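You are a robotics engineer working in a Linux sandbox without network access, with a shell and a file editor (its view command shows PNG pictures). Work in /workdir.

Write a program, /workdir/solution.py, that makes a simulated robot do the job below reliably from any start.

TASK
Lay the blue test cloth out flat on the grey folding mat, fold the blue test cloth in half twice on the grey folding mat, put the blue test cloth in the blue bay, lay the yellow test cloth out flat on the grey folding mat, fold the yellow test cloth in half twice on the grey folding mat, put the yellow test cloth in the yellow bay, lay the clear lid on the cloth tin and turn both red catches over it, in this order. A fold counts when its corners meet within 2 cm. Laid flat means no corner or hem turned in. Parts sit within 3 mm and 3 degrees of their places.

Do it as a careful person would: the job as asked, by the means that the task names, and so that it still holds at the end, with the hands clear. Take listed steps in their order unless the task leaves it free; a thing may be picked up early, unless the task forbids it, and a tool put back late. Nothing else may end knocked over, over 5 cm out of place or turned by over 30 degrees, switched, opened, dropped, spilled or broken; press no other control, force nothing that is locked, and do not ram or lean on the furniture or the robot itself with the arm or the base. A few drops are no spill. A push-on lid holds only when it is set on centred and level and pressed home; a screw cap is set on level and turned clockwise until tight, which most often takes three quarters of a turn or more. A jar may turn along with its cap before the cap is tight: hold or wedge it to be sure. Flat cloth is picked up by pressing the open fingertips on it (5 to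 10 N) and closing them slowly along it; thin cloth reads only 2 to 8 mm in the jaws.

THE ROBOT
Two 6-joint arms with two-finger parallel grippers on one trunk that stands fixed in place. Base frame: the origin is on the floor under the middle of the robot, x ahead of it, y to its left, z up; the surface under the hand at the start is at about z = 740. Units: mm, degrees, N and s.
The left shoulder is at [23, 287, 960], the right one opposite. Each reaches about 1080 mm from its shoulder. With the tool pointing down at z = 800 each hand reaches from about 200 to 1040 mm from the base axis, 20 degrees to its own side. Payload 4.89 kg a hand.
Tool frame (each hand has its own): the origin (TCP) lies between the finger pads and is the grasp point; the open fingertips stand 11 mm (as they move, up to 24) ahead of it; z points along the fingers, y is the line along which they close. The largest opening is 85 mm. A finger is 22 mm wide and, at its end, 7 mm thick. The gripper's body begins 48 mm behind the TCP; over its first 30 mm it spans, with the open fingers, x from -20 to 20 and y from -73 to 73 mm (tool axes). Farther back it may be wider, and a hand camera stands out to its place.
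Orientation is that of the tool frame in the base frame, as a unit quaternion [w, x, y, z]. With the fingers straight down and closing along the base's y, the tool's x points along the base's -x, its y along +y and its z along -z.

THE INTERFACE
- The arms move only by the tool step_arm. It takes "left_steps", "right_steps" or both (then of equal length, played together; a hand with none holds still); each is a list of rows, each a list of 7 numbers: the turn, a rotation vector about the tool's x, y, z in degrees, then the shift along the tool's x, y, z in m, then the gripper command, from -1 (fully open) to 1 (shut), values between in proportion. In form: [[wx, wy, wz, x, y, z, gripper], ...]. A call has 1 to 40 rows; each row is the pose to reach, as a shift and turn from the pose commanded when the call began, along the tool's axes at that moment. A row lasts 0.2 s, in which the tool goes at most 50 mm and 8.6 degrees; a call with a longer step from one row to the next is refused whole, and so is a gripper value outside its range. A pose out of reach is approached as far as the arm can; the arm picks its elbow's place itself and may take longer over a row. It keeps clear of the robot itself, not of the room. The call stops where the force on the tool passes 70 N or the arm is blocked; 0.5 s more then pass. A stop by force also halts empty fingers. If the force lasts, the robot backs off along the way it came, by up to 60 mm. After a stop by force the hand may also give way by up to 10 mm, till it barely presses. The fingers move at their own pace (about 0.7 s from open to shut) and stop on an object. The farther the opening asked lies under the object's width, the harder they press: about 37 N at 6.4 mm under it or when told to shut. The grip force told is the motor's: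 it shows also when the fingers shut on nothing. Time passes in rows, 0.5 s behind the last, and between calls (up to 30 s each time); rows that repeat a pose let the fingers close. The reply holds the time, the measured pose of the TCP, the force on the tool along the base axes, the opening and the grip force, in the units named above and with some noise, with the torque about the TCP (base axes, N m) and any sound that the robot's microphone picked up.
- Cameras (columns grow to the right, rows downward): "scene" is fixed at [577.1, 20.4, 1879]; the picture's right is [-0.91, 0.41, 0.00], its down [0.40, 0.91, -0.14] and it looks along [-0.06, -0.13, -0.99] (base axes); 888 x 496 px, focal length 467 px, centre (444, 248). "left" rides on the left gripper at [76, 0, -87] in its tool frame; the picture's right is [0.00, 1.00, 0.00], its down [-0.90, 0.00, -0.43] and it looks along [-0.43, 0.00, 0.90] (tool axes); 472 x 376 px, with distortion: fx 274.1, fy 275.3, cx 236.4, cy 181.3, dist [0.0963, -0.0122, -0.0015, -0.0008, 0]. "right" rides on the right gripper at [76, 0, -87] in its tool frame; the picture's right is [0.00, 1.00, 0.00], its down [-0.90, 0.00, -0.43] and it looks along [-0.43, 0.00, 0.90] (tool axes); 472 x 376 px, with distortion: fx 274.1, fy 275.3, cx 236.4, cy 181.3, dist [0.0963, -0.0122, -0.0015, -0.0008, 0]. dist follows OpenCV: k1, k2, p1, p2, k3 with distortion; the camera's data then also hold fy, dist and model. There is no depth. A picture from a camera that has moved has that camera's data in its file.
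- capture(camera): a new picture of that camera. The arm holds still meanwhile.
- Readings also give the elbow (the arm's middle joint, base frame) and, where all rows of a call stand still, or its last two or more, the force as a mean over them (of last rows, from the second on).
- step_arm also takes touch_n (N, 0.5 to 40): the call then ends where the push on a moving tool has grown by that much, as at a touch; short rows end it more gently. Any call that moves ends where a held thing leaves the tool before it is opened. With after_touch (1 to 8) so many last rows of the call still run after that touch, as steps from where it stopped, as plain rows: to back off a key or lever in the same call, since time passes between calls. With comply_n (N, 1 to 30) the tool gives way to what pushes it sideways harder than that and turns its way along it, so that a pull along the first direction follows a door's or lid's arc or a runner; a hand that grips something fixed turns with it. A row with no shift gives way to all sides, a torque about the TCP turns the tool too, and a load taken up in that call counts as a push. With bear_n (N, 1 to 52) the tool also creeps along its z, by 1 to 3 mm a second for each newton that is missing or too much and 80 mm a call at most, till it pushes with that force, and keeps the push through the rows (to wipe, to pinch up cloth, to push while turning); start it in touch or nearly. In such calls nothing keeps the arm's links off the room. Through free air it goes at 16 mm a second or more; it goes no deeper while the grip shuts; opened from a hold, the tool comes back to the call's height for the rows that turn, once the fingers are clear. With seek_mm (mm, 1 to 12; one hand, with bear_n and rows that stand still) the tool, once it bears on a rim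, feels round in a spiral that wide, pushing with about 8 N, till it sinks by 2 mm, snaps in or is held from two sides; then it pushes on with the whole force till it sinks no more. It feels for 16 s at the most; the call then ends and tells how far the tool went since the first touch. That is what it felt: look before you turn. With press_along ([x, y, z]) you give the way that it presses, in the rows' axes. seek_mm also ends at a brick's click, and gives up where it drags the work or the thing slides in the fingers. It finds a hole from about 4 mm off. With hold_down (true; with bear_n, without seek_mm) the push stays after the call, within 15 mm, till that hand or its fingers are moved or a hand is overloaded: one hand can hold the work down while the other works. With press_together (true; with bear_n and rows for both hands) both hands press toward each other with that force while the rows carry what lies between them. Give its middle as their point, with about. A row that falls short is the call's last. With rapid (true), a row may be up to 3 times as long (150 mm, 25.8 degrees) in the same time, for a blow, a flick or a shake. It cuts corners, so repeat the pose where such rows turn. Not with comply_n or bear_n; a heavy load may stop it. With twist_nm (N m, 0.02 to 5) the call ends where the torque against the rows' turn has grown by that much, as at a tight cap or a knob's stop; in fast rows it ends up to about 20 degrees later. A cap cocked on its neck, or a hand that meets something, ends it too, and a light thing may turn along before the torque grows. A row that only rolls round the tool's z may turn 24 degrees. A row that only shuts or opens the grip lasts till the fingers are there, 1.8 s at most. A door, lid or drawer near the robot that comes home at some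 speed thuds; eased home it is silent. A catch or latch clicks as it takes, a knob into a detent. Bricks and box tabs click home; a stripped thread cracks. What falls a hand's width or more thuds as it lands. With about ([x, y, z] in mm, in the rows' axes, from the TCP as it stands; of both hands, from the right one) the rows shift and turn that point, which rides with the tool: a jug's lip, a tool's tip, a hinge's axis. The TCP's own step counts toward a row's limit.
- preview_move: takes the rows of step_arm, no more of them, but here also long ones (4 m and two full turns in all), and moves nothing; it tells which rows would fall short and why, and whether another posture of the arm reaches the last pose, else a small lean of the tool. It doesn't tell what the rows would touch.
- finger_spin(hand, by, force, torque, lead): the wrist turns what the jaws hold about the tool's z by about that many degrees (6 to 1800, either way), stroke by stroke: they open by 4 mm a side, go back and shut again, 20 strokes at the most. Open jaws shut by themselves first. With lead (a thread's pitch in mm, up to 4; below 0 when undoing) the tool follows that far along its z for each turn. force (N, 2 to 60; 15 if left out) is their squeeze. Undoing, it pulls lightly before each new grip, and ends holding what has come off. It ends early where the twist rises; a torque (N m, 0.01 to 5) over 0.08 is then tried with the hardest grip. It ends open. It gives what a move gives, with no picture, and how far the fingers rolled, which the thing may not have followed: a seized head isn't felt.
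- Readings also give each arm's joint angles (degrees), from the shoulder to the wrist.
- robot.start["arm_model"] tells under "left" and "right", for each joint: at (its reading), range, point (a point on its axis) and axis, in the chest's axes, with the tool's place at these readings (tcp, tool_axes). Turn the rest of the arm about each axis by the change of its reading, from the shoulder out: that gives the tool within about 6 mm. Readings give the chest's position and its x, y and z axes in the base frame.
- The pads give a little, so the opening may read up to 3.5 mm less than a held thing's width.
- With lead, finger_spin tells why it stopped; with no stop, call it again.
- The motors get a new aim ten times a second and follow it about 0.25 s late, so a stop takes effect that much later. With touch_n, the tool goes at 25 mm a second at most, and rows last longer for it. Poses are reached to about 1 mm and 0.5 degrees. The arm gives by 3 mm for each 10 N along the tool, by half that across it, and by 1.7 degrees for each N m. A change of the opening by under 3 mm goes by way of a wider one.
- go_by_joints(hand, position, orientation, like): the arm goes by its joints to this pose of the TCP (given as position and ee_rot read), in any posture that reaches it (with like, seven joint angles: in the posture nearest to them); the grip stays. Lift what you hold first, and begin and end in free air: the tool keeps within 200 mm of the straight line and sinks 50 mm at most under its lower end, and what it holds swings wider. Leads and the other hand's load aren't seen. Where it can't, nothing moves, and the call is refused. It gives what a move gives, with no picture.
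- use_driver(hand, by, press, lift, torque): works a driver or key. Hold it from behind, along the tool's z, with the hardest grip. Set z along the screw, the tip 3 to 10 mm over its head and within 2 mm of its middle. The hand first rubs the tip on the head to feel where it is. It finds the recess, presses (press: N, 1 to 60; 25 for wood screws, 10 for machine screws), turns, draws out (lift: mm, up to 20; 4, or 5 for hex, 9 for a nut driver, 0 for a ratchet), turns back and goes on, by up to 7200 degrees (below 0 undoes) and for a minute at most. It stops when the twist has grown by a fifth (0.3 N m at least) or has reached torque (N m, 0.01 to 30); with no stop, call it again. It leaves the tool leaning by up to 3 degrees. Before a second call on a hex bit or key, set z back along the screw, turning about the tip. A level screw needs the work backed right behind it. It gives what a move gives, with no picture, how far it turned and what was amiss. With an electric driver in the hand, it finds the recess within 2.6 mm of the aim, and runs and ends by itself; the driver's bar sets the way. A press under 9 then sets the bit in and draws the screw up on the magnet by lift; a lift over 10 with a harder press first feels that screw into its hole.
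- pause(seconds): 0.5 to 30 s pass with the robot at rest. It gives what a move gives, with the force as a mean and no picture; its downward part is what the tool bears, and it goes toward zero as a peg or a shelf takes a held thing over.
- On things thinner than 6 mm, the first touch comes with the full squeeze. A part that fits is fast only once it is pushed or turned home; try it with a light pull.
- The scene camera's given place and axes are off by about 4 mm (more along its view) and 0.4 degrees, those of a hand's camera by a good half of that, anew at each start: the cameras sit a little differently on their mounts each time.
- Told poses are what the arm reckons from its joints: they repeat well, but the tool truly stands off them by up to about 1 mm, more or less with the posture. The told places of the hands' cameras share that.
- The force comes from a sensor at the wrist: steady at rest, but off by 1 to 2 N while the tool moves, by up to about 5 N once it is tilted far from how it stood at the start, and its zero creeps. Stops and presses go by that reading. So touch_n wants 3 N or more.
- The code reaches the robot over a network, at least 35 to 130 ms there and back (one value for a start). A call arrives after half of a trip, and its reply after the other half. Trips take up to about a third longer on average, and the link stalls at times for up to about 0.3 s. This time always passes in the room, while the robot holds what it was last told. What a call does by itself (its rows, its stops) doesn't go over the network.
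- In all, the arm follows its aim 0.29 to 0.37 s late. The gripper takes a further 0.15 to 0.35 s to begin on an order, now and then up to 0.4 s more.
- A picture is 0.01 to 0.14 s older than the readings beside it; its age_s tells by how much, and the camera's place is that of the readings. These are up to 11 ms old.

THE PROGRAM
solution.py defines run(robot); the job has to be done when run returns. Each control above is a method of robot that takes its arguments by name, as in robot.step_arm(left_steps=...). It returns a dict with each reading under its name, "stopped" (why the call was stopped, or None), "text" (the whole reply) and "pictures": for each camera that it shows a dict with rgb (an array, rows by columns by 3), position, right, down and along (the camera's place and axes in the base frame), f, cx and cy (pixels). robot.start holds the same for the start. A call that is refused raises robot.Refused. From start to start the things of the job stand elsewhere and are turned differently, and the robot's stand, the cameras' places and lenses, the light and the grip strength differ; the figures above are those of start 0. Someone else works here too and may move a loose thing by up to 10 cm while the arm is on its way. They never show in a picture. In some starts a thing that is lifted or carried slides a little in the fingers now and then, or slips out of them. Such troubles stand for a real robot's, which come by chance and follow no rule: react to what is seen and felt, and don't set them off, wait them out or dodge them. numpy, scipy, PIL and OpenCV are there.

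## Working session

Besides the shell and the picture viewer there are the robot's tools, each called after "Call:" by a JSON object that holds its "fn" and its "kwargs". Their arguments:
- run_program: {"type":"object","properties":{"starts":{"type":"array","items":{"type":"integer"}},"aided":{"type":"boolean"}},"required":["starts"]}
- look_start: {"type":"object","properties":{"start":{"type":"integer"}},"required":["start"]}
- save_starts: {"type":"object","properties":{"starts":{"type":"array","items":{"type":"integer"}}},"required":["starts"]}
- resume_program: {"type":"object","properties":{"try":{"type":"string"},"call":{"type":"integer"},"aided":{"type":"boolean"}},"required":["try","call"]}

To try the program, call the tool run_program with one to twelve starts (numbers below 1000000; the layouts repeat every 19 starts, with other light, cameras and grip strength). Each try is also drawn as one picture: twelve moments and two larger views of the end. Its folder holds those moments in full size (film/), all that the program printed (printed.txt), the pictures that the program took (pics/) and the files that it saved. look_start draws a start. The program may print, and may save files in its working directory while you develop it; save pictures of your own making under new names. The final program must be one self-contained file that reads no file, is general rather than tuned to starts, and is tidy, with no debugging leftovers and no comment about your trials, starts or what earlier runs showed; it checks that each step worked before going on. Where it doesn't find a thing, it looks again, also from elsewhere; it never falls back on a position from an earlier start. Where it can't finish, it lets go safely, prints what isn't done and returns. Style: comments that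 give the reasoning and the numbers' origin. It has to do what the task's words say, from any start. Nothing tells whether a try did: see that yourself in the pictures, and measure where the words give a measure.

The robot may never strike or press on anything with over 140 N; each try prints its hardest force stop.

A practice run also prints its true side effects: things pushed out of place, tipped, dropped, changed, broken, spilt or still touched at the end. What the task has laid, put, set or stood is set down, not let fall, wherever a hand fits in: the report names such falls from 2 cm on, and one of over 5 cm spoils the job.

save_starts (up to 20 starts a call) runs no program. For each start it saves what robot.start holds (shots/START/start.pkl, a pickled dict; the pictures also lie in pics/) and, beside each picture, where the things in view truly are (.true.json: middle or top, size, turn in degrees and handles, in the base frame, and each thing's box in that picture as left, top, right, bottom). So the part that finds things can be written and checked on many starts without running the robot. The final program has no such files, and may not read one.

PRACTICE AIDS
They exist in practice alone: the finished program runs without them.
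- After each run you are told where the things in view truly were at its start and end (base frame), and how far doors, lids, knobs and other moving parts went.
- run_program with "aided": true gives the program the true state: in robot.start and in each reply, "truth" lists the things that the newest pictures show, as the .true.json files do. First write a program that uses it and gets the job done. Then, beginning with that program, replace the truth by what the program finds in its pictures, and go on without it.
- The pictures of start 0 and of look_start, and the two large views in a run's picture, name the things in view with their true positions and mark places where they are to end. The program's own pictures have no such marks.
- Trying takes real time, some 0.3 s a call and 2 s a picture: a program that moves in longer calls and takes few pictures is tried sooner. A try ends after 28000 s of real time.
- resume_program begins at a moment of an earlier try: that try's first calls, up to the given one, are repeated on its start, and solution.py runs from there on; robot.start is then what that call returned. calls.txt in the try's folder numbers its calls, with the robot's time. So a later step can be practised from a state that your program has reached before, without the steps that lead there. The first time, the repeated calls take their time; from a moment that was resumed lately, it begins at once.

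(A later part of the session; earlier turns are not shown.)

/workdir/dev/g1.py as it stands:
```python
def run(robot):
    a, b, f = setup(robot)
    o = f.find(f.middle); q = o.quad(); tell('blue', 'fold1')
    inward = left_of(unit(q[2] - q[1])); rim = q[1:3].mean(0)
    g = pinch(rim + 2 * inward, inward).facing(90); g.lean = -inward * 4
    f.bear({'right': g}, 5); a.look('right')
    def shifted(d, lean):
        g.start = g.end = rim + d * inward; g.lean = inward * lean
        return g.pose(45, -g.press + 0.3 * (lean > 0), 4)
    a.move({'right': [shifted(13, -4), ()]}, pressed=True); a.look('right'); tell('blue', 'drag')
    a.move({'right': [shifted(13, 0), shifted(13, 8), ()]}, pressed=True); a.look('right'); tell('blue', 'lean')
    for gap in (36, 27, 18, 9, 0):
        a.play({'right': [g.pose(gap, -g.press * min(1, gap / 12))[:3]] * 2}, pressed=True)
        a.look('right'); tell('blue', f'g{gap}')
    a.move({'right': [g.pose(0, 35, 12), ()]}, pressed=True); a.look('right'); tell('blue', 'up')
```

View /workdir/dev/v/s.jpg

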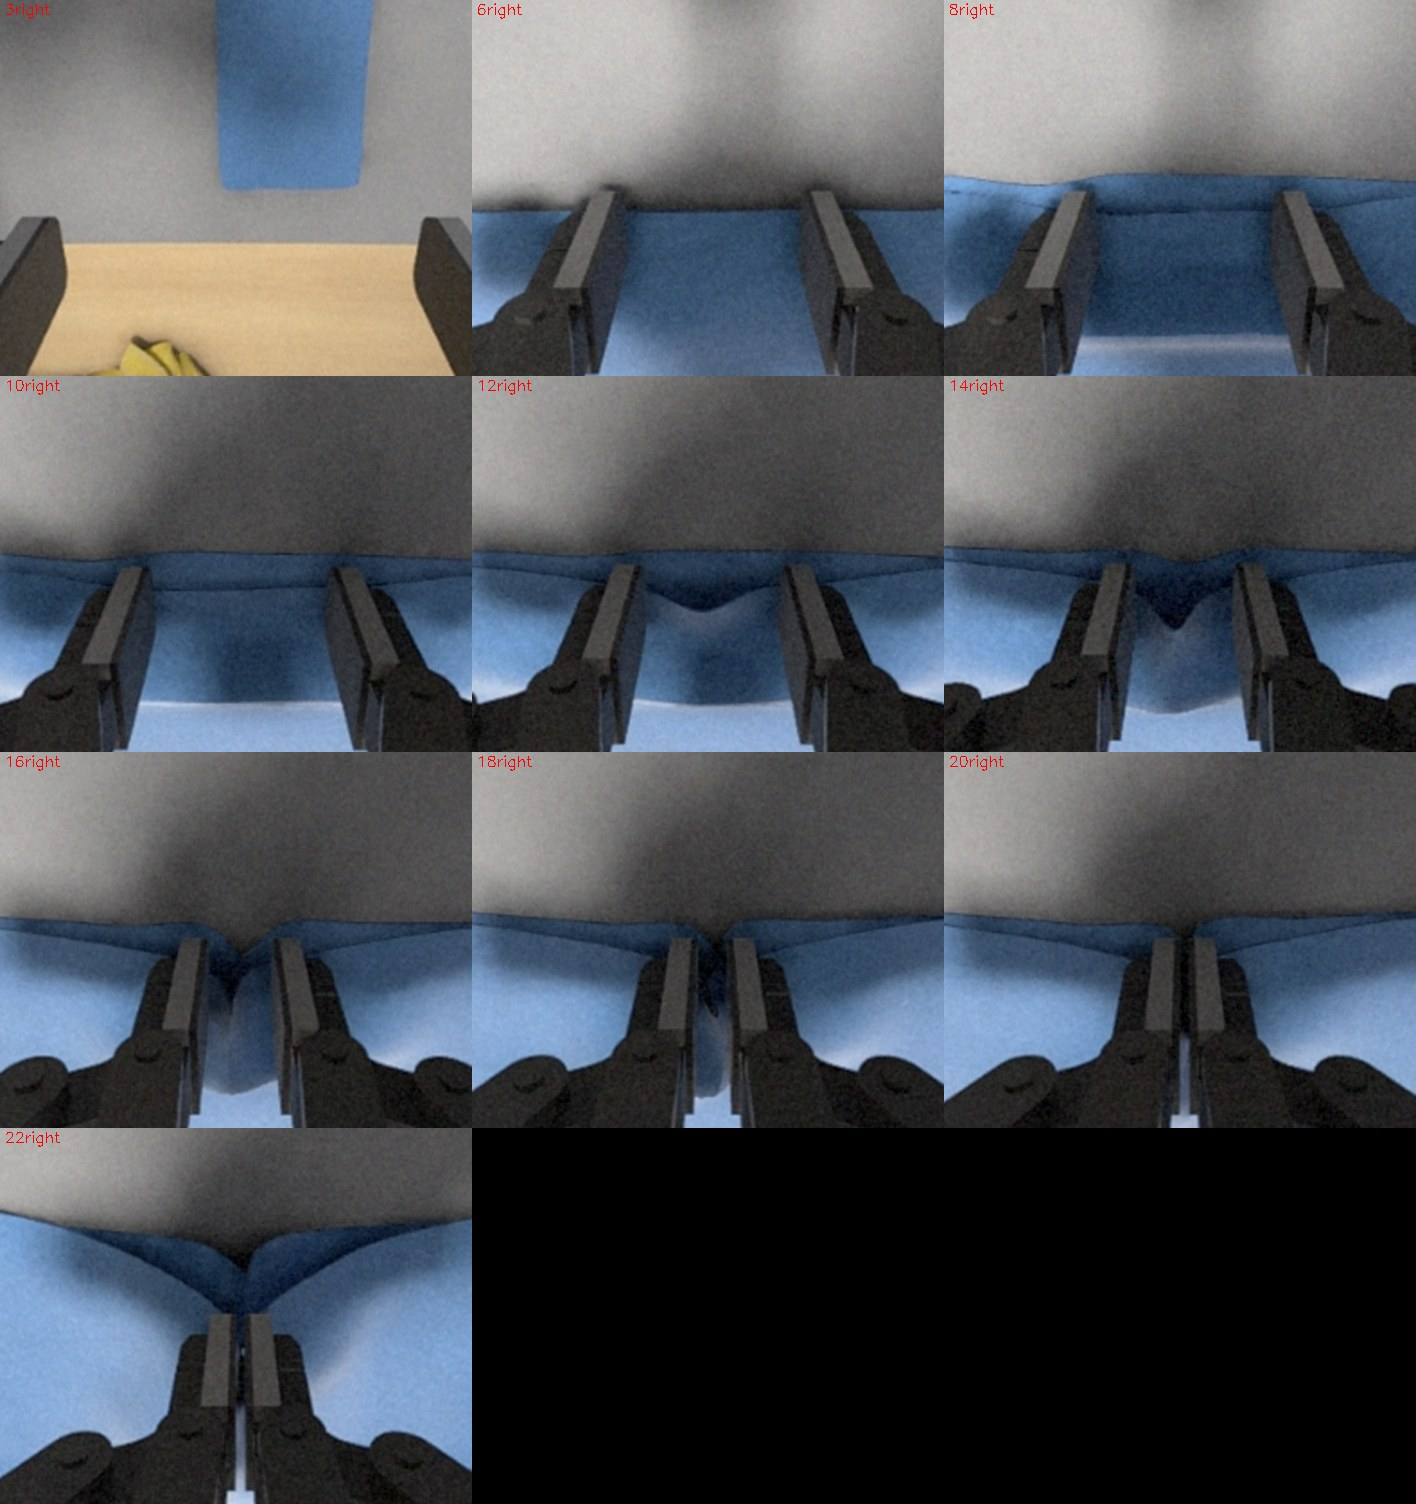

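```bash
cd /workdir/dev; ls; wc -l p*.py d*.py f1.py g1.py z_log.py; cat p1_base.py
```

```text
after.py
allcaps.py
allv.py
an.py
base0.py
col.py
d0.py
d1.py
e1.py
e10.py
e11.py
e12.py
e13.py
e14.py
e15.py
e2.py
e3.py
e4.py
e5.py
e6.py
e7.py
e8.py
e9.py
f1.py
g.py
g1.py
g2.py
g3.py
heaps.py
look.py
mk.sh
p1_base.py
p2_see.py
p3_bench.py
p4_cloth.py
peek.py
r.sh
raw.py
rep.sh
seq.py
seq2.py
show.py
t1.py
t10.py
t11.py
t12.py
t13.py
t14.py
t15.py
t16.py
t17.py
t18.py
t2.py
t3.py
t4.py
t5.py
t6.py
t7.py
t8.py
t9.py
two.py
u.py
v
x10.py
x13.py
x6.py
x8.py
x9.py
x_common.py
y1.py
y2.py
z_log.py
  232 p1_base.py
  291 p2_see.py
  233 p3_bench.py
  374 p4_cloth.py
   23 peek.py
    6 d0.py
    6 d1.py
   33 f1.py
   15 g1.py
   46 z_log.py
 1259 total
import cv2
import numpy as np
from scipy import ndimage, optimize
from scipy.spatial.transform import Rotation

HANDS = ("left", "right")
SIDE = {"left": 1.0, "right": -1.0}          # sign of y on the hand's own side
OTHER = {"left": "right", "right": "left"}
TABLE_Z = 740.0
MAT_Z = 742.0
UP = np.array([0.0, 0.0, 1.0])


class Trouble(Exception):
    """A step did not work."""


def vec(*values):
    return np.array(values, float)


def at(xy, z):
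    return vec(xy[0], xy[1], z)


def norm(v):
    return float(np.linalg.norm(v))


def unit(v):
    return np.asarray(v, float) / max(norm(v), 1e-9)


def heading(v):
    return float(np.degrees(np.arctan2(v[1], v[0])))


def way(degrees):
    return vec(np.cos(np.radians(degrees)), np.sin(np.radians(degrees)))


def left_of(v):
    return vec(-v[1], v[0])


def wrap(degrees, period=360.0):
    return (degrees + period / 2) % period - period / 2


def turn(axis, degrees):
    return Rotation.from_rotvec(unit(axis) * degrees, degrees=True).as_matrix()


def down(yaw=0.0, lean=None):
    """Tool axes with the fingers down, closing across the heading `yaw`.

    `lean` is a level vector: the fingertips swing that way by its length in degrees.
    """
    axes = turn(UP, yaw) @ np.diag([-1.0, 1.0, -1.0])
    if lean is not None and norm(lean) > 0:
        axes = turn(vec(lean[1], -lean[0], 0), norm(lean)) @ axes
    return axes


def attitude(hand, place, axes):
    """The yaw and lean that give these axes. The yaw is taken on the turn that the wrist can make there.

    The last joint swings 175 degrees either way from the arm's own heading; the arm's plane passes
    through its base axis at (60, 420) and 133 mm beside the tool (arm_model).
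    """
    lean = unit(axes[:2, 2]) * np.degrees(np.arccos(np.clip(-axes[2, 2], -1, 1)))
    x = down(0, lean).T @ axes[:, 0]
    reach = place[:2] - vec(60, 420 * SIDE[hand])
    middle = heading(reach) + SIDE[hand] * np.degrees(np.arcsin(133 / max(norm(reach), 200)))
    return middle + wrap(heading((x[0], -x[1])) - middle), lean


def tip_length(gap):
    """How far the fingertips stand ahead of the TCP: 24 mm shut and 11 mm open, on a 57 mm link."""
    return 24.8 - 57.15 * (1 - np.sqrt(1 - (gap / 114.3 - 0.1) ** 2))


def tips(place, axes, gap, step=None):
    """The way point that puts the fingertips, not the TCP, at this place."""
    return place - axes[:, 2] * tip_length(gap), axes, gap, step


def eye(place, height, yaw=0.0, lean=-10.0):
    """The way point from which a hand's camera, `height` above a place, has it in the part that no finger hides.

    The camera rides at (76, 0, -87) on the tool, and that part's middle lies 16 degrees off the tool's axis.
    """
    axes = down(yaw, way(yaw) * lean)
    ray = down(yaw, way(yaw) * (lean + 16))[:, 2]
    return place + ray * height / ray[2] - axes @ vec(76, 0, -87), axes, 85


class Picture:
    """A camera's picture with its geometry."""

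    def __init__(self, data, mount=np.zeros(6)):
        """`mount` corrects the told place (mm) and axes (degrees), both along the camera's own axes."""
        self.data = data
        self.rgb = np.ascontiguousarray(data["rgb"])
        told = np.array([data["right"], data["down"], data["along"]], float)
        self.position = np.array(data["position"], float) + mount[:3] @ told
        self.axes = Rotation.from_rotvec(mount[3:], degrees=True).as_matrix() @ told
        self.matrix = np.array([[data["f"], 0, data["cx"]], [0, data.get("fy", data["f"]), data["cy"]], [0, 0, 1]])
        self.dist = np.array(data.get("dist", [0] * 5), float)

    def project(self, points):
        local = (np.asarray(points, float) - self.position) @ self.axes.T
        depth = np.maximum(local[..., 2], 1e-3)
        x, y = np.clip(local[..., 0] / depth, -2, 2), np.clip(local[..., 1] / depth, -2, 2)
        k1, k2, p1, p2, k3 = self.dist
        r2 = x * x + y * y
        gain = 1 + r2 * (k1 + r2 * (k2 + r2 * k3))
        u = x * gain + 2 * p1 * x * y + p2 * (r2 + 2 * x * x)
        v = y * gain + 2 * p2 * x * y + p1 * (r2 + 2 * y * y)
        return np.stack([u, v], -1) * np.diag(self.matrix)[:2] + self.matrix[:2, 2]

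    def on_plane(self, pixels, z):
        """The level places of the points at height z that these pixels show."""
        pixels = np.asarray(pixels, float)
        flat = cv2.undistortPoints(pixels.reshape(-1, 1, 2), self.matrix, self.dist).reshape(-1, 2)
        rays = np.c_[flat, np.ones(len(flat))] @ self.axes
        places = self.position[:2] + rays[:, :2] * ((z - self.position[2]) / rays[:, 2:])
        return places.reshape(pixels.shape)


class Arms:
    """Absolute moves of one or both hands, on top of step_arm's relative rows."""

    def __init__(self, robot):
        self.robot = robot
        self.state = dict(robot.start)
        self.order = {h: 0.0 if self.gap(h) < 10 else min(85.0, round(self.gap(h))) for h in HANDS}
        self.aim = {h: None for h in HANDS}
        self.mount = {camera: np.zeros(6) for camera in (*HANDS, "scene")}

    def note(self, reply):
        self.state.update(reply)
        return reply

    def pos(self, hand):
        return np.array(self.state[hand + "_position"], float)

    def rot(self, hand):
        w, x, y, z = self.state[hand + "_ee_rot"]
        return Rotation.from_quat([x, y, z, w]).as_matrix()

    def gap(self, hand):
        return self.state[hand + "_finger_gap"]

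    def force(self, hand):
        return np.array(self.state[hand + "_ft_force"], float)

    def look(self, camera):
        return Picture(self.note(self.robot.capture(camera=camera))["pictures"][camera], self.mount[camera])

    def origin(self, hand, pressed):
        """The pose that rows count from. A hand that presses stands off its aim, so the aim is used then."""
        return self.aim[hand] if pressed and self.aim[hand] else (self.pos(hand), self.rot(hand))

    def play(self, poses, pressed=False, **options):
        """Run absolute poses (place, axes, gap), one a row; False if the call ended early."""
        for first in range(0, len(next(iter(poses.values()))), 40):
            rows = {}
            for hand, chunk in poses.items():
                place, axes = self.origin(hand, pressed)
                rows[hand + "_steps"] = [
                    [*Rotation.from_matrix(axes.T @ r).as_rotvec(degrees=True), *(axes.T @ (p - place) / 1000), 1 - g / 42.5]
                    for p, r, g in chunk[first:first + 40]]
            reply = self.note(self.robot.step_arm(**rows, **options))
            ends = {hand: chunk[first:first + 40][-1] for hand, chunk in poses.items()}
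            done = not reply["stopped"] and all(norm(self.pos(h) - end[0]) < 10 for h, end in ends.items())
            for hand, end in ends.items():
                self.order[hand], self.aim[hand] = end[2], end[:2] if done else None
            if not done:
                return False
        return True

    def move(self, paths, step=45.0, pressed=False, **options):
        """Take the hands together through way points (place, axes, gap, mm a row); None keeps a value."""
        now = {h: (*self.origin(h, pressed), self.order[h]) for h in paths}
        poses = {h: [] for h in paths}
        for index in range(max(len(path) for path in paths.values())):
            legs, count = {}, 1
            for hand, path in paths.items():
                point = (tuple(path[index]) if index < len(path) else ()) + (None,) * 4
                goal = tuple(old if new is None else new for old, new in zip(now[hand], point))
                ends = [np.r_[place, np.hstack(attitude(hand, place, axes))] for place, axes, _ in (now[hand], goal)]
                leg = ends[1] - ends[0]
                # A row may hold 50 mm and 8.6 degrees.
                count = max(count, int(np.ceil(norm(leg[:3]) / (point[3] or step))), int(np.ceil((abs(leg[3]) + norm(leg[4:])) / 8.3)))
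                legs[hand] = goal, ends
            for hand, (goal, ends) in legs.items():
                poses[hand] += [(row[:3], down(row[3], row[4:]), goal[2]) for row in np.linspace(*ends, count + 1)[1:]]
                now[hand] = goal
        return self.play(poses, pressed, **options)

    def go(self, hand, place=None, axes=None, gap=None, **options):
        return self.move({hand: [(place, axes, gap)]}, **options)

    def view(self, hand, pose, **others):
        """Go to a pose and look. A picture may be 0.14 s older than its pose, so the hand first comes to rest."""
        self.move({hand: [pose, (), ()], **{other: [point] for other, point in others.items()}})
        return self.look(hand)

    def strain(self, hand, path):
        """Degrees by which a path comes too near the stretched elbow or the wrist's end stop; 0 if it is easy."""
        model = self.robot.start["arm_model"][hand]
        points, axes, known = (np.array(model[key], float) for key in ("point", "axis", "at"))
        joints = np.array(self.state[hand + "_joint angles"], float)
        worst = 0.0
        for place, goal, *_ in path:
            # Newton steps from the last posture follow the same branch as the moving arm.
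            for _ in range(25):
                rot, shift, columns = np.eye(3), np.array(self.state["chest position"], float), []
                for point, axis, step in zip(points, axes, Rotation.from_rotvec(axes * (joints - known)[:, None], degrees=True).as_matrix()):
                    columns.append((rot @ point + shift, rot @ axis))
                    rot, shift = rot @ step, shift + rot @ (point - step @ point)
                tcp = rot @ model["tcp"] + shift
                error = np.r_[(place - tcp) / 300, Rotation.from_matrix(goal @ (rot @ np.transpose(model["tool_axes"])).T).as_rotvec()]
                if norm(error) < 0.005:
                    break
                through, about = np.array(columns).transpose(1, 0, 2)
                jacobian = np.c_[np.cross(about, tcp - through) / 300, about].T
                change = jacobian.T @ np.linalg.solve(jacobian @ jacobian.T + 0.002 * np.eye(6), error)
                joints += np.degrees(change) * min(1.0, 0.6 / norm(change))
            worst = max(worst, 18 - joints[3], abs(joints[6]) - 167, 300 * norm(error) - 2)
        return worst
```

```bash
cd /workdir/dev; cat p4_cloth.py
```

```text
CLOTH = 277.0        # a flat cloth's side
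GIVE = 1 / 3         # mm by which the arm gives for a newton along the tool
BITE = 38.0          # the cloth buckles in waves of 35 mm, so a grip gathers that much and a little more


class Grip:
    """Fingers that bear on the cloth `wide` apart round `start` and meet at `end`.

    `step` is how much higher the finger at `end` stands, on top of the layers.
    """

    def __init__(self, start, end, wide, yaw, step=0.0):
        self.start, self.end, self.wide, self.yaw, self.step = start, end, wide, wrap(yaw, 180), step
        self.floor, self.press, self.lean = MAT_Z, 1.5, vec(0, 0)

    def facing(self, yaw):
        """The gripper closes alike after a half turn; take the turn that is nearer to this yaw."""
        self.yaw = yaw + wrap(self.yaw - yaw, 180)
        return self

    def feet(self):
        return self.start + np.outer((-1, 1), way(self.yaw + 90)) * (self.wide / 2 + 7)

    def axes(self, gap=0):
        return down(self.yaw, self.lean + unit(self.end - self.start) * np.degrees(self.step / (max(gap, 16) + 7)))

    def pose(self, gap, lift, step=None):
        """The way point at which the lowest fingertip edge is `lift` over the floor."""
        axes = self.axes(gap)
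        z = self.floor + lift + (gap / 2 + 5) * abs(axes[2, 1]) + 11 * abs(axes[2, 0])
        return tips(at(self.end + (self.start - self.end) * gap / self.wide, z), axes, gap, step)


def pinch(spot, ridge, wide=45.0):
    """Both fingers on the cloth raise a ridge between them. Only the top layer comes up."""
    return Grip(spot, spot, wide, heading(ridge))


def plough(rim, inward, step=1.5, bite=BITE):
    """One finger holds the cloth down while the other sweeps its rim up from the mat, with all its layers."""
    return Grip(rim + inward * (bite - 12) / 2, rim + inward * bite, bite + 12, heading(inward) + 90, step)


def by_hands(pair):
    """The left hand takes the grip farther left, or else the nearer one."""
    return dict(zip(HANDS, sorted(pair, key=lambda grip: 0.15 * grip.end[0] - grip.end[1])))


class Folder:
    """Spreads, folds and stows one cloth.

    A sharp bend stays in the cloth as a crease, and a creased corner stands up. So all grips keep off the corners.
    """

    def __init__(self, arms, bench, colour):
        self.arms, self.bench, self.colour = arms, bench, colour
        self.mat = Box(bench.mat, 0, MAT_SIZE)
        # Both hands reach best at y = 0; the mat has 70 mm to spare on that side.
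        self.middle = bench.mat + vec(0, np.clip(-80 - bench.mat[1], 0, 70))
        self.held = [self.middle]
        self.random = np.random.default_rng(0)

    def look(self, spot):
        arms = self.arms
        if spot[0] < self.mat.centre[0] + 120:
            pose = eye(at(spot, MAT_Z), 460)
        else:
            pose = eye(at(vec(spot[0], min(spot[1], -20)), MAT_Z), 380, lean=15)
        plan = Plan(arms.view("right", pose, left=self.bench.parked("left")), spot, vec(270, 330), z=MAT_Z + 3, grey=self.bench.grey)
        # The bays are framed in the cloths' colours.
        return find_cloth(plan, self.colour, self.bench.tin.outside(plan.xy) > 8)

    def find(self, first):
        """The cloth's whole outline. Look where it should be, then on the mat and round it."""
        spots = [first, self.middle] + [self.mat.centre + offset for offset in ((330, 120), (330, -160), (0, 250), (0, -150))]
        for spot in spots:
            for _ in range(3):
                outline = self.look(spot)
                if not outline:
                    break
                if outline.whole:
                    return outline
                spot = outline.centre
            if outline:
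                return outline
        raise Trouble(f"the {self.colour} cloth is not in sight")

    def is_free(self, grip):
        """Clear of the tin and the back wall, and no finger has to climb the mat's edge."""
        climbs = self.mat.outside(grip.feet()).max() > -8 and self.mat.outside(grip.end) < 8
        return not climbs and self.bench.tin.outside(grip.feet()).min() > 45 and grip.start[0] < self.mat.centre[0] + 420

    def bear(self, grips, force):
        """Set the open fingertips on the cloth and find the depth at which they press with this force."""
        arms = self.arms
        for grip in grips.values():
            grip.floor = MAT_Z if self.mat.outside(grip.start) < 0 else TABLE_Z
        if not arms.move({h: [g.pose(g.wide, 80), g.pose(g.wide, 25), ()] for h, g in grips.items()}):
            return False
        zero = {h: arms.force(h)[2] for h in grips}
        for attempt in range(4):
            if not arms.move({h: [g.pose(g.wide, -g.press, 9), (), ()] for h, g in grips.items()}, pressed=attempt > 0):
                return False
            felt = {h: arms.force(h)[2] - zero[h] for h in grips}
            for hand, grip in grips.items():
                grip.press += 2.0 if felt[hand] < 1 else (force - felt[hand]) * GIVE
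            if min(felt.values()) >= 1:
                break
        dbg('FELT', *felt.values())
        return True

    def take(self, grips, force=6.0):
        """Press on the cloth, shut the fingers along it and lift it a little; True if every hand holds some."""
        arms = self.arms
        if not self.bear(grips, force):
            return False
        shares = [*np.linspace(1, 0, 8), 0]
        for _ in range(3):
            # The fingers follow their order a row later than the arm does. Shut, they are so stiff that they
            # chatter on the mat, so they leave it as soon as the cloth stands between them.
            rows = {h: [g.pose(g.wide * now, (force * GIVE + 1.5) * max(0, 1 - now / 0.3) - g.press)[:2] + (g.wide * then,)
                        for now, then in zip(shares, shares[1:])] for h, g in grips.items()}
            if arms.play(rows, pressed=True) or max(map(arms.gap, grips)) < 5:
                break
            left = max(arms.gap(h) / g.wide for h, g in grips.items())
            shares = [left] + [share for share in shares if share < left - 0.07 or share == 0]
        arms.move({h: [g.pose(0, 20 + max(0, -g.press), 12)] for h, g in grips.items()}, pressed=True)
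        dbg('GRIP', *[arms.gap(h) for h in grips])
        # Empty fingers read under 1 mm.
        return all(arms.gap(h) > 1.0 for h in grips)

    def release(self, hands, onward=vec(0, 0), gap=28):
        """Open, and leave the way that the gripped hem is to fall."""
        places = {h: self.arms.pos(h) + at(30 * onward, 0) for h in hands}
        self.arms.move({h: [(None, None, gap), (), (place + 20 * UP, None, None, 20), (place + 70 * UP,)] for h, place in places.items()})

    def fetch(self, outline):
        """Lift the cloth by a jutting point and draw it out along the mat; a true corner then trails."""
        arms = self.arms
        options = []
        for corner in outline.corners:
            grip = plough(corner.tip, corner.inward)
            for hand in HANDS:
                # Pointing down, a hand reaches 925 mm from its arm's base axis.
                reach = norm(grip.start - vec(60, 420 * SIDE[hand]))
                cost = abs(corner.angle - 85) + 0.1 * reach + 10 * max(0, reach - 890) + 200 * (not self.is_free(grip))
                options.append((cost + 40 * (hand == "left") + 25 * self.random.random(), hand, grip))
        _, hand, grip = min(options, key=lambda option: option[0])
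        if hand == "left":
            arms.go("right", *self.bench.parked("right"))
        end = self.middle + vec(0, -165 if hand == "right" else -100)
        if self.take({hand: grip}):
            # The cloth's diagonal is 390 mm long.
            arms.move({hand: [(at(grip.end - vec(60, 0), 950),), (at(end + vec(30, 370), 1130), down()), (), (),
                              tips(at(end, 765), down(0, vec(0, 20)), 0, 35)]})
            self.held = [end]
        self.release([hand], vec(0, -1))

    def along_hem(self, outline, first, last):
        """Grips on the hem that runs counterclockwise between two corners."""
        along = unit(last - first)
        grips = []
        for corner, sense in ((first, 1), (last, -1)):
            spot = corner + sense * OPT['inset'] * along
            grips.append(plough(spot - left_of(along) * outline.depth(spot), left_of(along)))
        return grips

    def choose(self, outline):
        """Two grips to hang the cloth from, best the ends of a hem.

        What hung lowest last time was free to fall open, so true corners and hems are likeliest there.
        """
        def trailing(place):
            if len(self.held) == 1:
                return norm(place - self.held[0])
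            return abs(cross(unit(self.held[1] - self.held[0]), place - self.held[0]))

        farthest = max(trailing(point) for point in outline.points[::5])
        options = []
        if outline.area > 0.82 * CLOTH ** 2:
            quad = outline.quad()
            for side, (length, stray, _) in enumerate(zip(*outline.flaws())):
                ends = quad[side], quad[(side + 1) % 4]
                score = 1.5 * trailing(np.mean(ends, 0)) / farthest - max(0, abs(length - CLOTH) - 6) / 14 - stray / 8
                options.append((score + 5, self.along_hem(outline, *ends), 'quad'))

        def genuine(corner):
            share = trailing(corner.tip) / farthest
            square = np.exp(-((corner.angle - 90) / 28) ** 2) * (0.5 + 0.5 * min(1, min(corner.edges) / 70))
            return np.log(square * (1.0 if share > 0.9 else 0.7 if share > 0.4 else 0.4) + 0.03)

        for first in outline.corners:
            for last in outline.corners:
                count = (last.index - first.index) % len(outline.points)
                chord = norm(last.tip - first.tip)
                if not 0 < count <= len(outline.points) / 2:
                    continue
                arc = outline.arc(first.index, first.index + count)
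                score = genuine(first) + genuine(last) - 1.4 * (chord > CLOTH + 18) - 0.7 * (2 * count > CLOTH + 35)
                if abs(chord - CLOTH) < 18 and np.abs(cross(arc - arc[0], unit(arc[-1] - arc[0]))).max() < 14 and min(first.angle, last.angle) > 65:
                    options.append((score + 1, self.along_hem(outline, first.tip, last.tip), 'hem'))
                options.append((score + min(0, chord - 220) / 100, [plough(c.tip, c.inward) for c in (first, last)], 'points'))

        def has_room(first, last):
            # Upright hands need 125 mm side by side. One behind the other, the left wrist stands out between them.
            span = last.start - first.start
            return norm(span) > (125 if abs(span[1]) > 0.45 * norm(span) else 215)

        # A little chance keeps a stubborn shape from meeting the same grips again.
        options = [(score + 0.3 * self.random.normal(), grips, kind) for score, grips, kind in options
                   if has_room(*grips) and all(map(self.is_free, grips))]
        if options:
            dbg('CHOICE', max(options, key=lambda option: option[0])[2], *[f'{k}={v}' for k, v in OPT.items()])
        return max(options, key=lambda option: option[0])[1] if options else None

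    def spread(self, outline, pair):
        """Hang the cloth taut between the hands and draw it down onto the mat, the same face up."""
        arms = self.arms
        grips = by_hands(pair)
        ends = {h: g.end for h, g in grips.items()}
        span = ends["left"] - ends["right"]
        spin = wrap(90 - heading(span))
        ahead = vec(np.sign(cross(span, outline.centre - ends["right"])), 0)

        def awkward(yaws):
            # The camera stands 85 mm out behind each hand, and must miss the other hand.
            cameras = {h: ends[h] - 85 * way(yaws[h]) for h in HANDS}
            room = min(norm(cameras["left"] - cameras["right"]) + 20, *(norm(cameras[h] - ends[OTHER[h]]) for h in HANDS))
            over = max(abs(SIDE[h] * (yaws[h] + extra) + 21) - 151 for h in HANDS for extra in (0, spin))
            return sum(abs(yaws[h] + spin / 2) for h in HANDS) + 8 * max(0, 140 - room) + 50 * max(0, over)

        yaws = min(({"left": grips["left"].yaw + a, "right": grips["right"].yaw + b} for a in (-180, 0, 180) for b in (-180, 0, 180)), key=awkward)
        dbg('PAIR', ends['left'], ends['right'], 'spin', spin, 'ahead', ahead[0], *yaws.values())
        if not self.take({h: g.facing(yaws[h]) for h, g in grips.items()}):
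            return self.release(HANDS)
        # It hangs over the edge of the mat that its lower hem is to lie at, as far as the arms allow.
        start = vec(np.clip(self.middle[0] - 190 * ahead[0], 250, 745), self.middle[1])
        middle, half = (ends["left"] + ends["right"]) / 2, norm(span) / 2 - 4
        arms.move({h: [(at(middle + share * (start - middle) + SIDE[h] * half * way(90 - spin * (1 - share)), z), down(yaws[h] + spin * share))
                       for share, z in ((0, 850), (0.15, 950), (0.4, 1020), (0.7, 1045), (1, 1045))] for h in HANDS})

        def pull():
            return (arms.force("right")[1] - arms.force("left")[1]) / 2

        for _ in range(3):
            if pull() > 0.75 or min(map(arms.gap, HANDS)) < 1 or arms.move(
                    {h: [(at(start + vec(0, SIDE[h] * 180), 1045), None, None, 3.5)] for h in HANDS}, touch_n=3):
                break
        half = (arms.pos("left")[1] - arms.pos("right")[1]) / 2 - np.clip(1 + 1.2 * pull(), 0, 6)
        dbg('WIDTH', 2 * half, pull(), *map(arms.gap, HANDS))
        end = self.middle + ahead * (CLOTH / 2 - BITE + 16)

        def pose(hand, place, z, tilt=0, step=None, gap=0):
            return tips(at(place + vec(0, SIDE[hand] * half), z), down(yaws[hand] + spin, -ahead * tilt), gap, step)

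        tilt, high = OPT['tilt'], OPT['high']
        for _ in range(3):
            if arms.move({h: [pose(h, start, 1000), pose(h, end - 40 * ahead, 800, tilt, 35), pose(h, end, 775, tilt, 20),
                              pose(h, end, MAT_Z + high, tilt, 10)] for h in HANDS}) or max(map(arms.gap, HANDS)) < 1:
                break
            start = (arms.pos("left") + arms.pos("right"))[:2] / 2
        self.held = [end + vec(0, SIDE[h] * half) for h in HANDS]
        self.release(HANDS, ahead)

    def smooth(self, outline):
        """Slide the cloth by the hem that trailed, so that the hem that was held rolls out from under it."""
        arms = self.arms
        quad = outline.quad()
        first, last = max(zip(quad, np.roll(quad, -1, 0)), key=lambda ends: norm(np.mean(ends, 0) - np.mean(self.held, 0)))
        along = unit(last - first)
        inward = left_of(along)
        spots = first + 50 * along, last - 50 * along
        grips = by_hands([pinch(spot + inward * (16 - outline.depth(spot)), inward, 50).facing(0) for spot in spots])
        room = -self.mat.outside(np.array(spots)).max() if abs(inward[0]) > 0.7 else 0
        if room > 30 and self.bear(grips, 5.0):
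            poses = {h: g.pose(g.wide, -g.press) for h, g in grips.items()}
            shift = at(-inward * min(room - 15, OPT['drag']), 0)
            arms.move({h: [(p, None, None), (p + shift + vec(0, 1.5 * SIDE[h], 0), None, None, 8), (), (p + shift + 40 * UP, None, None, 20)]
                       for h, (p, *_) in poses.items()}, pressed=True)

    def is_flat(self, outline):
        """A hem turned in takes 17 mm or more off a side, a corner turned in 12 mm off its tip."""
        lengths, strays, cuts = outline.flaws()
        dbg('FLAWS', outline.area / CLOTH ** 2 * 100, lengths, strays, cuts)
        return np.abs(lengths - CLOTH).max() < 10 and strays.max() < 7 and cuts.max() < 16 and self.mat.outside(outline.points).max() < -5

    def fold_once(self, flat):
        """Lift the cloth by its middle line, so that the halves hang evenly, and lay it down toward the left."""
        arms = self.arms
        quad = flat.quad()
        near, far = quad[:2].mean(0), quad[2:].mean(0)
        along = unit(far - near)
        grips = {"left": pinch(near + 12 * along, along).facing(0), "right": pinch(far - 12 * along, along).facing(0)}
        if not self.take(grips):
            self.release(HANDS)
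            return False
        half = norm(far - near) / 2 - 12
        top = MAT_Z + CLOTH / 2 + 14
        goal = vec(self.mat.centre[0] - 12, min(self.mat.centre[1] + 190, 20))

        def pose(hand, place, z, yaw=0, tilt=0, step=None):
            return tips(at(place - SIDE[hand] * half * way(yaw), z), down(yaw, vec(0, -tilt)), 0, step)

        arms.move({h: [pose(h, (near + far) / 2, MAT_Z + 85, heading(along), 0, 25), pose(h, (near + far) / 2, top, heading(along), 0, 25),
                       pose(h, goal - vec(0, 152), top, 0, 0, 30), (), pose(h, goal - vec(0, 50), MAT_Z + 32, 0, 20, 25),
                       pose(h, goal, MAT_Z + 14, 0, 25, 18)] for h in HANDS})
        self.release(HANDS, vec(0, 1), 24)
        self.held = [goal + vec(-half, 0), goal + vec(half, 0)]
        return True

    def is_left_behind(self, places):
        """Whether the right hand's camera still sees cloth at these places."""
        plan = Plan(self.arms.look("right"), places.mean(0), vec(60, 60), grey=self.bench.grey)
        share = np.mean(plan.sample(plan.cloth_colour(self.colour), places) > 0.45)
        dbg('BEHIND', 100 * share, 100 * plan.sample(plan.seen, places).mean())
        return share > 0.3

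    def fold_again(self, strip):
        """Carry the near end of the doubled cloth over to the far end."""
        arms = self.arms
        quad = strip.quad()
        across = unit(quad[0] - quad[1] + quad[3] - quad[2])
        along = -left_of(across)
        rim = quad[1] + OPT['inset2'] * unit(quad[0] - quad[1])
        grip = plough(rim, along, OPT['step2']).facing(90)
        end = quad[2] + OPT['inset2'] * unit(quad[3] - quad[2]) - along * (BITE - OPT['extra'])

        def pose(share, z, tilt, gap=0, step=22, onward=0):
            return tips(at(grip.end + share * (end - grip.end) + onward * along, MAT_Z + z), down(grip.yaw, -along * tilt), gap, step)

        tilt = OPT['tilt2']
        while tilt > 20 and arms.strain("right", [pose(0.5, 75, 30), pose(1, 15, tilt), pose(1, 39, tilt - 10, 20, onward=42)]) > 0:
            tilt -= 4
        held = self.take({"right": grip}, OPT['force2'])
        arms.move({"right": [pose(0.2, 52, 0.2 * tilt), pose(0.5, 75, 0.6 * tilt), (), ()]})
        behind = self.is_left_behind(np.array([quad[1] + a * along + b * across for a in range(15, 41, 5) for b in range(5, 41, 5)]))
        tell(self.colour, 'held2'); dbg('TILT', tilt)
        if not held or behind or arms.gap("right") > 7:
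            arms.move({"right": [pose(0.2, 52, 0.2 * tilt), pose(-0.05, 12, 0)]})
            self.release(["right"], -along)
            return False
        arms.move({"right": [pose(0.8, 49, 0.95 * tilt), pose(1, 15, tilt, step=12), (),
                             pose(1, 24, tilt, 20, onward=-5), (), (), pose(1, 39, tilt - 10, 20, 12, 42), pose(1, 90, 0.3 * tilt, 20, 40, 60)]})
        return True

    def stow(self, packet, bay):
        """Take all four layers by the middle of their open side and draw them in over the tin's near wall."""
        arms = self.arms
        quad = packet.quad()
        quad = np.roll(quad, -OPT['side4'], 0)
        rim, inward = quad[:2].mean(0), left_of(unit(quad[1] - quad[0]))
        size = norm(quad[2:].mean(0) - rim)
        grip = plough(rim, inward, OPT['step4'], OPT['bite4']).facing(90 * OPT['side4'] - 90)
        out = way(bay.yaw - 90)

        def pose(place, z, yaw, lean=0, step=None, gap=0):
            return tips(at(place, z), down(yaw, out * lean), gap, step)

        held = self.take({"right": grip}, OPT['force4'])
        if not held:
            arms.move({"right": [pose(grip.end, MAT_Z + 16, grip.yaw, 0, 15)]})
            self.release(["right"], -inward)
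            return False
        hang = size - OPT['bite4']
        end = bay.centre + out * (size / 2 - OPT['bite4'] + 4)
        lean = OPT['lean4']
        arms.move({"right": [pose(grip.end + 50 * inward, 765 + hang, grip.yaw, 0, 25), pose(bay.centre - 125 * out, 768 + hang, bay.yaw, 0, 30), (),
                             pose(bay.centre - 20 * out, 812, bay.yaw, 0.7 * lean, 20), pose(end - 12 * out, 785, bay.yaw, lean, 15),
                             pose(end, 764, bay.yaw, lean, 12)]})
        place = arms.pos("right")
        arms.move({"right": [(None, None, 26), (), (place + 30 * UP, None, None, 12), (place + at(-50 * out, 130),)]})
        return True
```

```bash
cd /workdir/dev; cat d0.py d1.py f1.py g1.py z_log.py r.sh mk.sh
```

```text
OPT = dict(inset=27, tilt=0, high=12, drag=42, inset2=60, extra=10, tilt2=52, step2=1, force2=7, side4=0, step4=1, force4=7, bite4=38, lean4=22)
def cloth(name): return TRUTH[name + ' test cloth']
def corners(name): return np.array(cloth(name)['own_corners'])
def tell(name, tag=''):
    if name + ' test cloth' in TRUTH: dbg('TRUE', tag, name, corners(name), str(cloth(name)['lies_open']), cloth(name)['top_z'])
def setup(robot, colour='blue'):
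    a = Arms(robot); b = Bench(a)
    a.look('scene')
    b.mat = np.array(TRUTH['grey folding mat']['top'][:2]); b.grey = (1, 1, 1)
    b.tin = Box(b.mat + vec(45, -360), 0, (358, 184))
    return a, b, Folder(a, b, colour)
def run(robot):
    a = Arms(robot); b = Bench(a)
    rng = np.random.default_rng(int(abs(a.pos('right').sum() * 100) + 1000 * robot.start['pictures']['scene']['f']))
    pick = lambda *v: v[rng.integers(len(v))]
    b.survey(); b.see_tin(); b.clear_mat()
    for colour, off, sx in (('blue', (315, 140), -90), ('yellow', (340, -130), 90)):
        f = Folder(a, b, colour); f.random = rng
        o = f.find(b.mat + off)
        for it in range(8):
            tell(colour, f'it{it}')
            flat = f.is_flat(o)
            if not flat and o.area > 0.86 * CLOTH ** 2 and len(f.held) == 2:
                f.smooth(o); o = f.find(f.middle); tell(colour, 'smooth'); flat = f.is_flat(o)
            if flat or it == 7: break
            OPT.update(pick(dict(tilt=0, high=12), dict(tilt=-12, high=9)), inset=pick(27, 44))
            pair = f.choose(o) if f.mat.outside(o.centre) < 0 else None
            if pair: f.spread(o, pair)
            else: f.fetch(o)
            o = f.find(f.middle)
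        OPT.update(inset2=pick(45, 65), step2=pick(0.3, 1.5), force2=pick(7, 11), side4=pick(0, 0, 1), step4=pick(0.5, 2), bite4=pick(38, 46))
        dbg('KW', *[f'{k}={v}' for k, v in OPT.items()])
        for k in range(2):
            ok = f.fold_once(o); o = f.find(f.middle); tell(colour, 'fold1'); dbg('QUAD', o.quad(), *o.flaws())
            if ok: break
        for k in range(3):
            ok = f.fold_again(o); o = f.find(o.centre); tell(colour, 'fold2'); dbg('QUAD', o.quad(), *o.flaws())
            if ok: break
        tin = b.see_tin()[0]; bay = Box(tin.centre + sx * way(tin.yaw), tin.yaw, (174, 174))
        for k in range(3):
            if f.stow(o, bay): break
            o = f.find(o.centre); tell(colour, 'again')
        b.see_tin(); tell(colour, 'bay'); dbg('BAY', bay.centre, b.tin.centre - tin.centre)
    a.move({h: [b.parked(h)] for h in HANDS})
def run(robot):
    a, b, f = setup(robot)
    o = f.find(f.middle); q = o.quad(); tell('blue', 'fold1')
    inward = left_of(unit(q[2] - q[1])); rim = q[1:3].mean(0)
    g = pinch(rim + 2 * inward, inward).facing(90); g.lean = -inward * 4
    f.bear({'right': g}, 5); a.look('right')
    def shifted(d, lean):
        g.start = g.end = rim + d * inward; g.lean = inward * lean
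        return g.pose(45, -g.press + 0.3 * (lean > 0), 4)
    a.move({'right': [shifted(13, -4), ()]}, pressed=True); a.look('right'); tell('blue', 'drag')
    a.move({'right': [shifted(13, 0), shifted(13, 8), ()]}, pressed=True); a.look('right'); tell('blue', 'lean')
    for gap in (36, 27, 18, 9, 0):
        a.play({'right': [g.pose(gap, -g.press * min(1, gap / 12))[:3]] * 2}, pressed=True)
        a.look('right'); tell('blue', f'g{gap}')
    a.move({'right': [g.pose(0, 35, 12), ()]}, pressed=True); a.look('right'); tell('blue', 'up')


# ---- development wrapper ----
import json as _json, time as _time, sys as _sys, traceback as _tb
TRUTH = {}
_LOG = None
def dbg(*a):
    _LOG.write(' '.join(str(np.round(x, 1).tolist()) if isinstance(x, (np.ndarray, float, np.floating)) else str(x) for x in a) + '\n'); _LOG.flush()
class _Spy:
    def __init__(s, robot):
        s._r = robot; s.start = robot.start; s.Refused = robot.Refused; s.n = 0; s.t0 = _time.time(); s.pics = []
        s._truth(robot.start)
    def _truth(s, rep):
        t = rep.get('truth') or []
        t = t['things'] if isinstance(t, dict) else t
        for o in t: TRUTH[o['name']] = o
        return t
    def __getattr__(s, name):
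        f = getattr(s._r, name)
        def call(**kw):
            rep = f(**kw); s.n += 1
            t = s._truth(rep)
            opt = {k: v for k, v in kw.items() if not k.endswith('_steps')}
            hs = [h for h in ('left', 'right') if h + '_steps' in kw]
            n = len(kw[hs[0] + '_steps']) if hs else ''
            line = f"[{s.n} {_time.time()-s.t0:.0f}s t={rep.get('time_s')}] {name} {n} {opt or ''}"
            for h in hs: line += f" {h[0]}:{rep[h+'_position']} F{rep[h+'_ft_force']} T{rep[h+'_ft_torque'][:2]} g{rep[h+'_finger_gap']}/{rep[h+'_gripper_force']}"
            if rep.get('stopped'): line += ' STOP ' + rep['stopped'][:70]
            for l in rep.get('text', '').split('\n'):
                if l and not l.startswith(('left_', 'right_', 'time_s', 'chest', 'stops so', 'stopped in', 'left joints', 'right joints', 'truth')) and name != 'capture': line += ' | ' + l[:200]
            dbg(line)
            if name == 'capture':
                import pickle
                p = dict(rep['pictures'][kw['camera']]); p['png'] = cv2.imencode('.png', p.pop('rgb'))[1]
                with open('caps.pkl', 'ab') as fh:
                    pickle.dump(dict(n=s.n, camera=kw['camera'], pic=p, truth={o['name']: o for o in t}, state={k: v for k, v in rep.items() if k not in ('pictures', 'truth', 'text')}), fh)
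            return rep
        return call
_run = run
def run(robot):
    global _LOG
    _LOG = open('log.txt', 'w')
    try:
        _run(_Spy(robot))
    except Exception:
        dbg(_tb.format_exc()); print('EXC', _tb.format_exc()[-200:])
cd /workdir/dev; date; R=$(ls ../runs | tail -1); echo $R; grep -E "TRUE|Error|STOP|reach|GRIP|FELT|NOTE" ../runs/$R/log.txt | cut -c1-200; python3 raw.py ${R:0:3} "$@"
#!/bin/bash
cd /workdir/dev; cat "$@" z_log.py > ../solution.py; python3 -c "import ast;ast.parse(open('../solution.py').read())"; date
```

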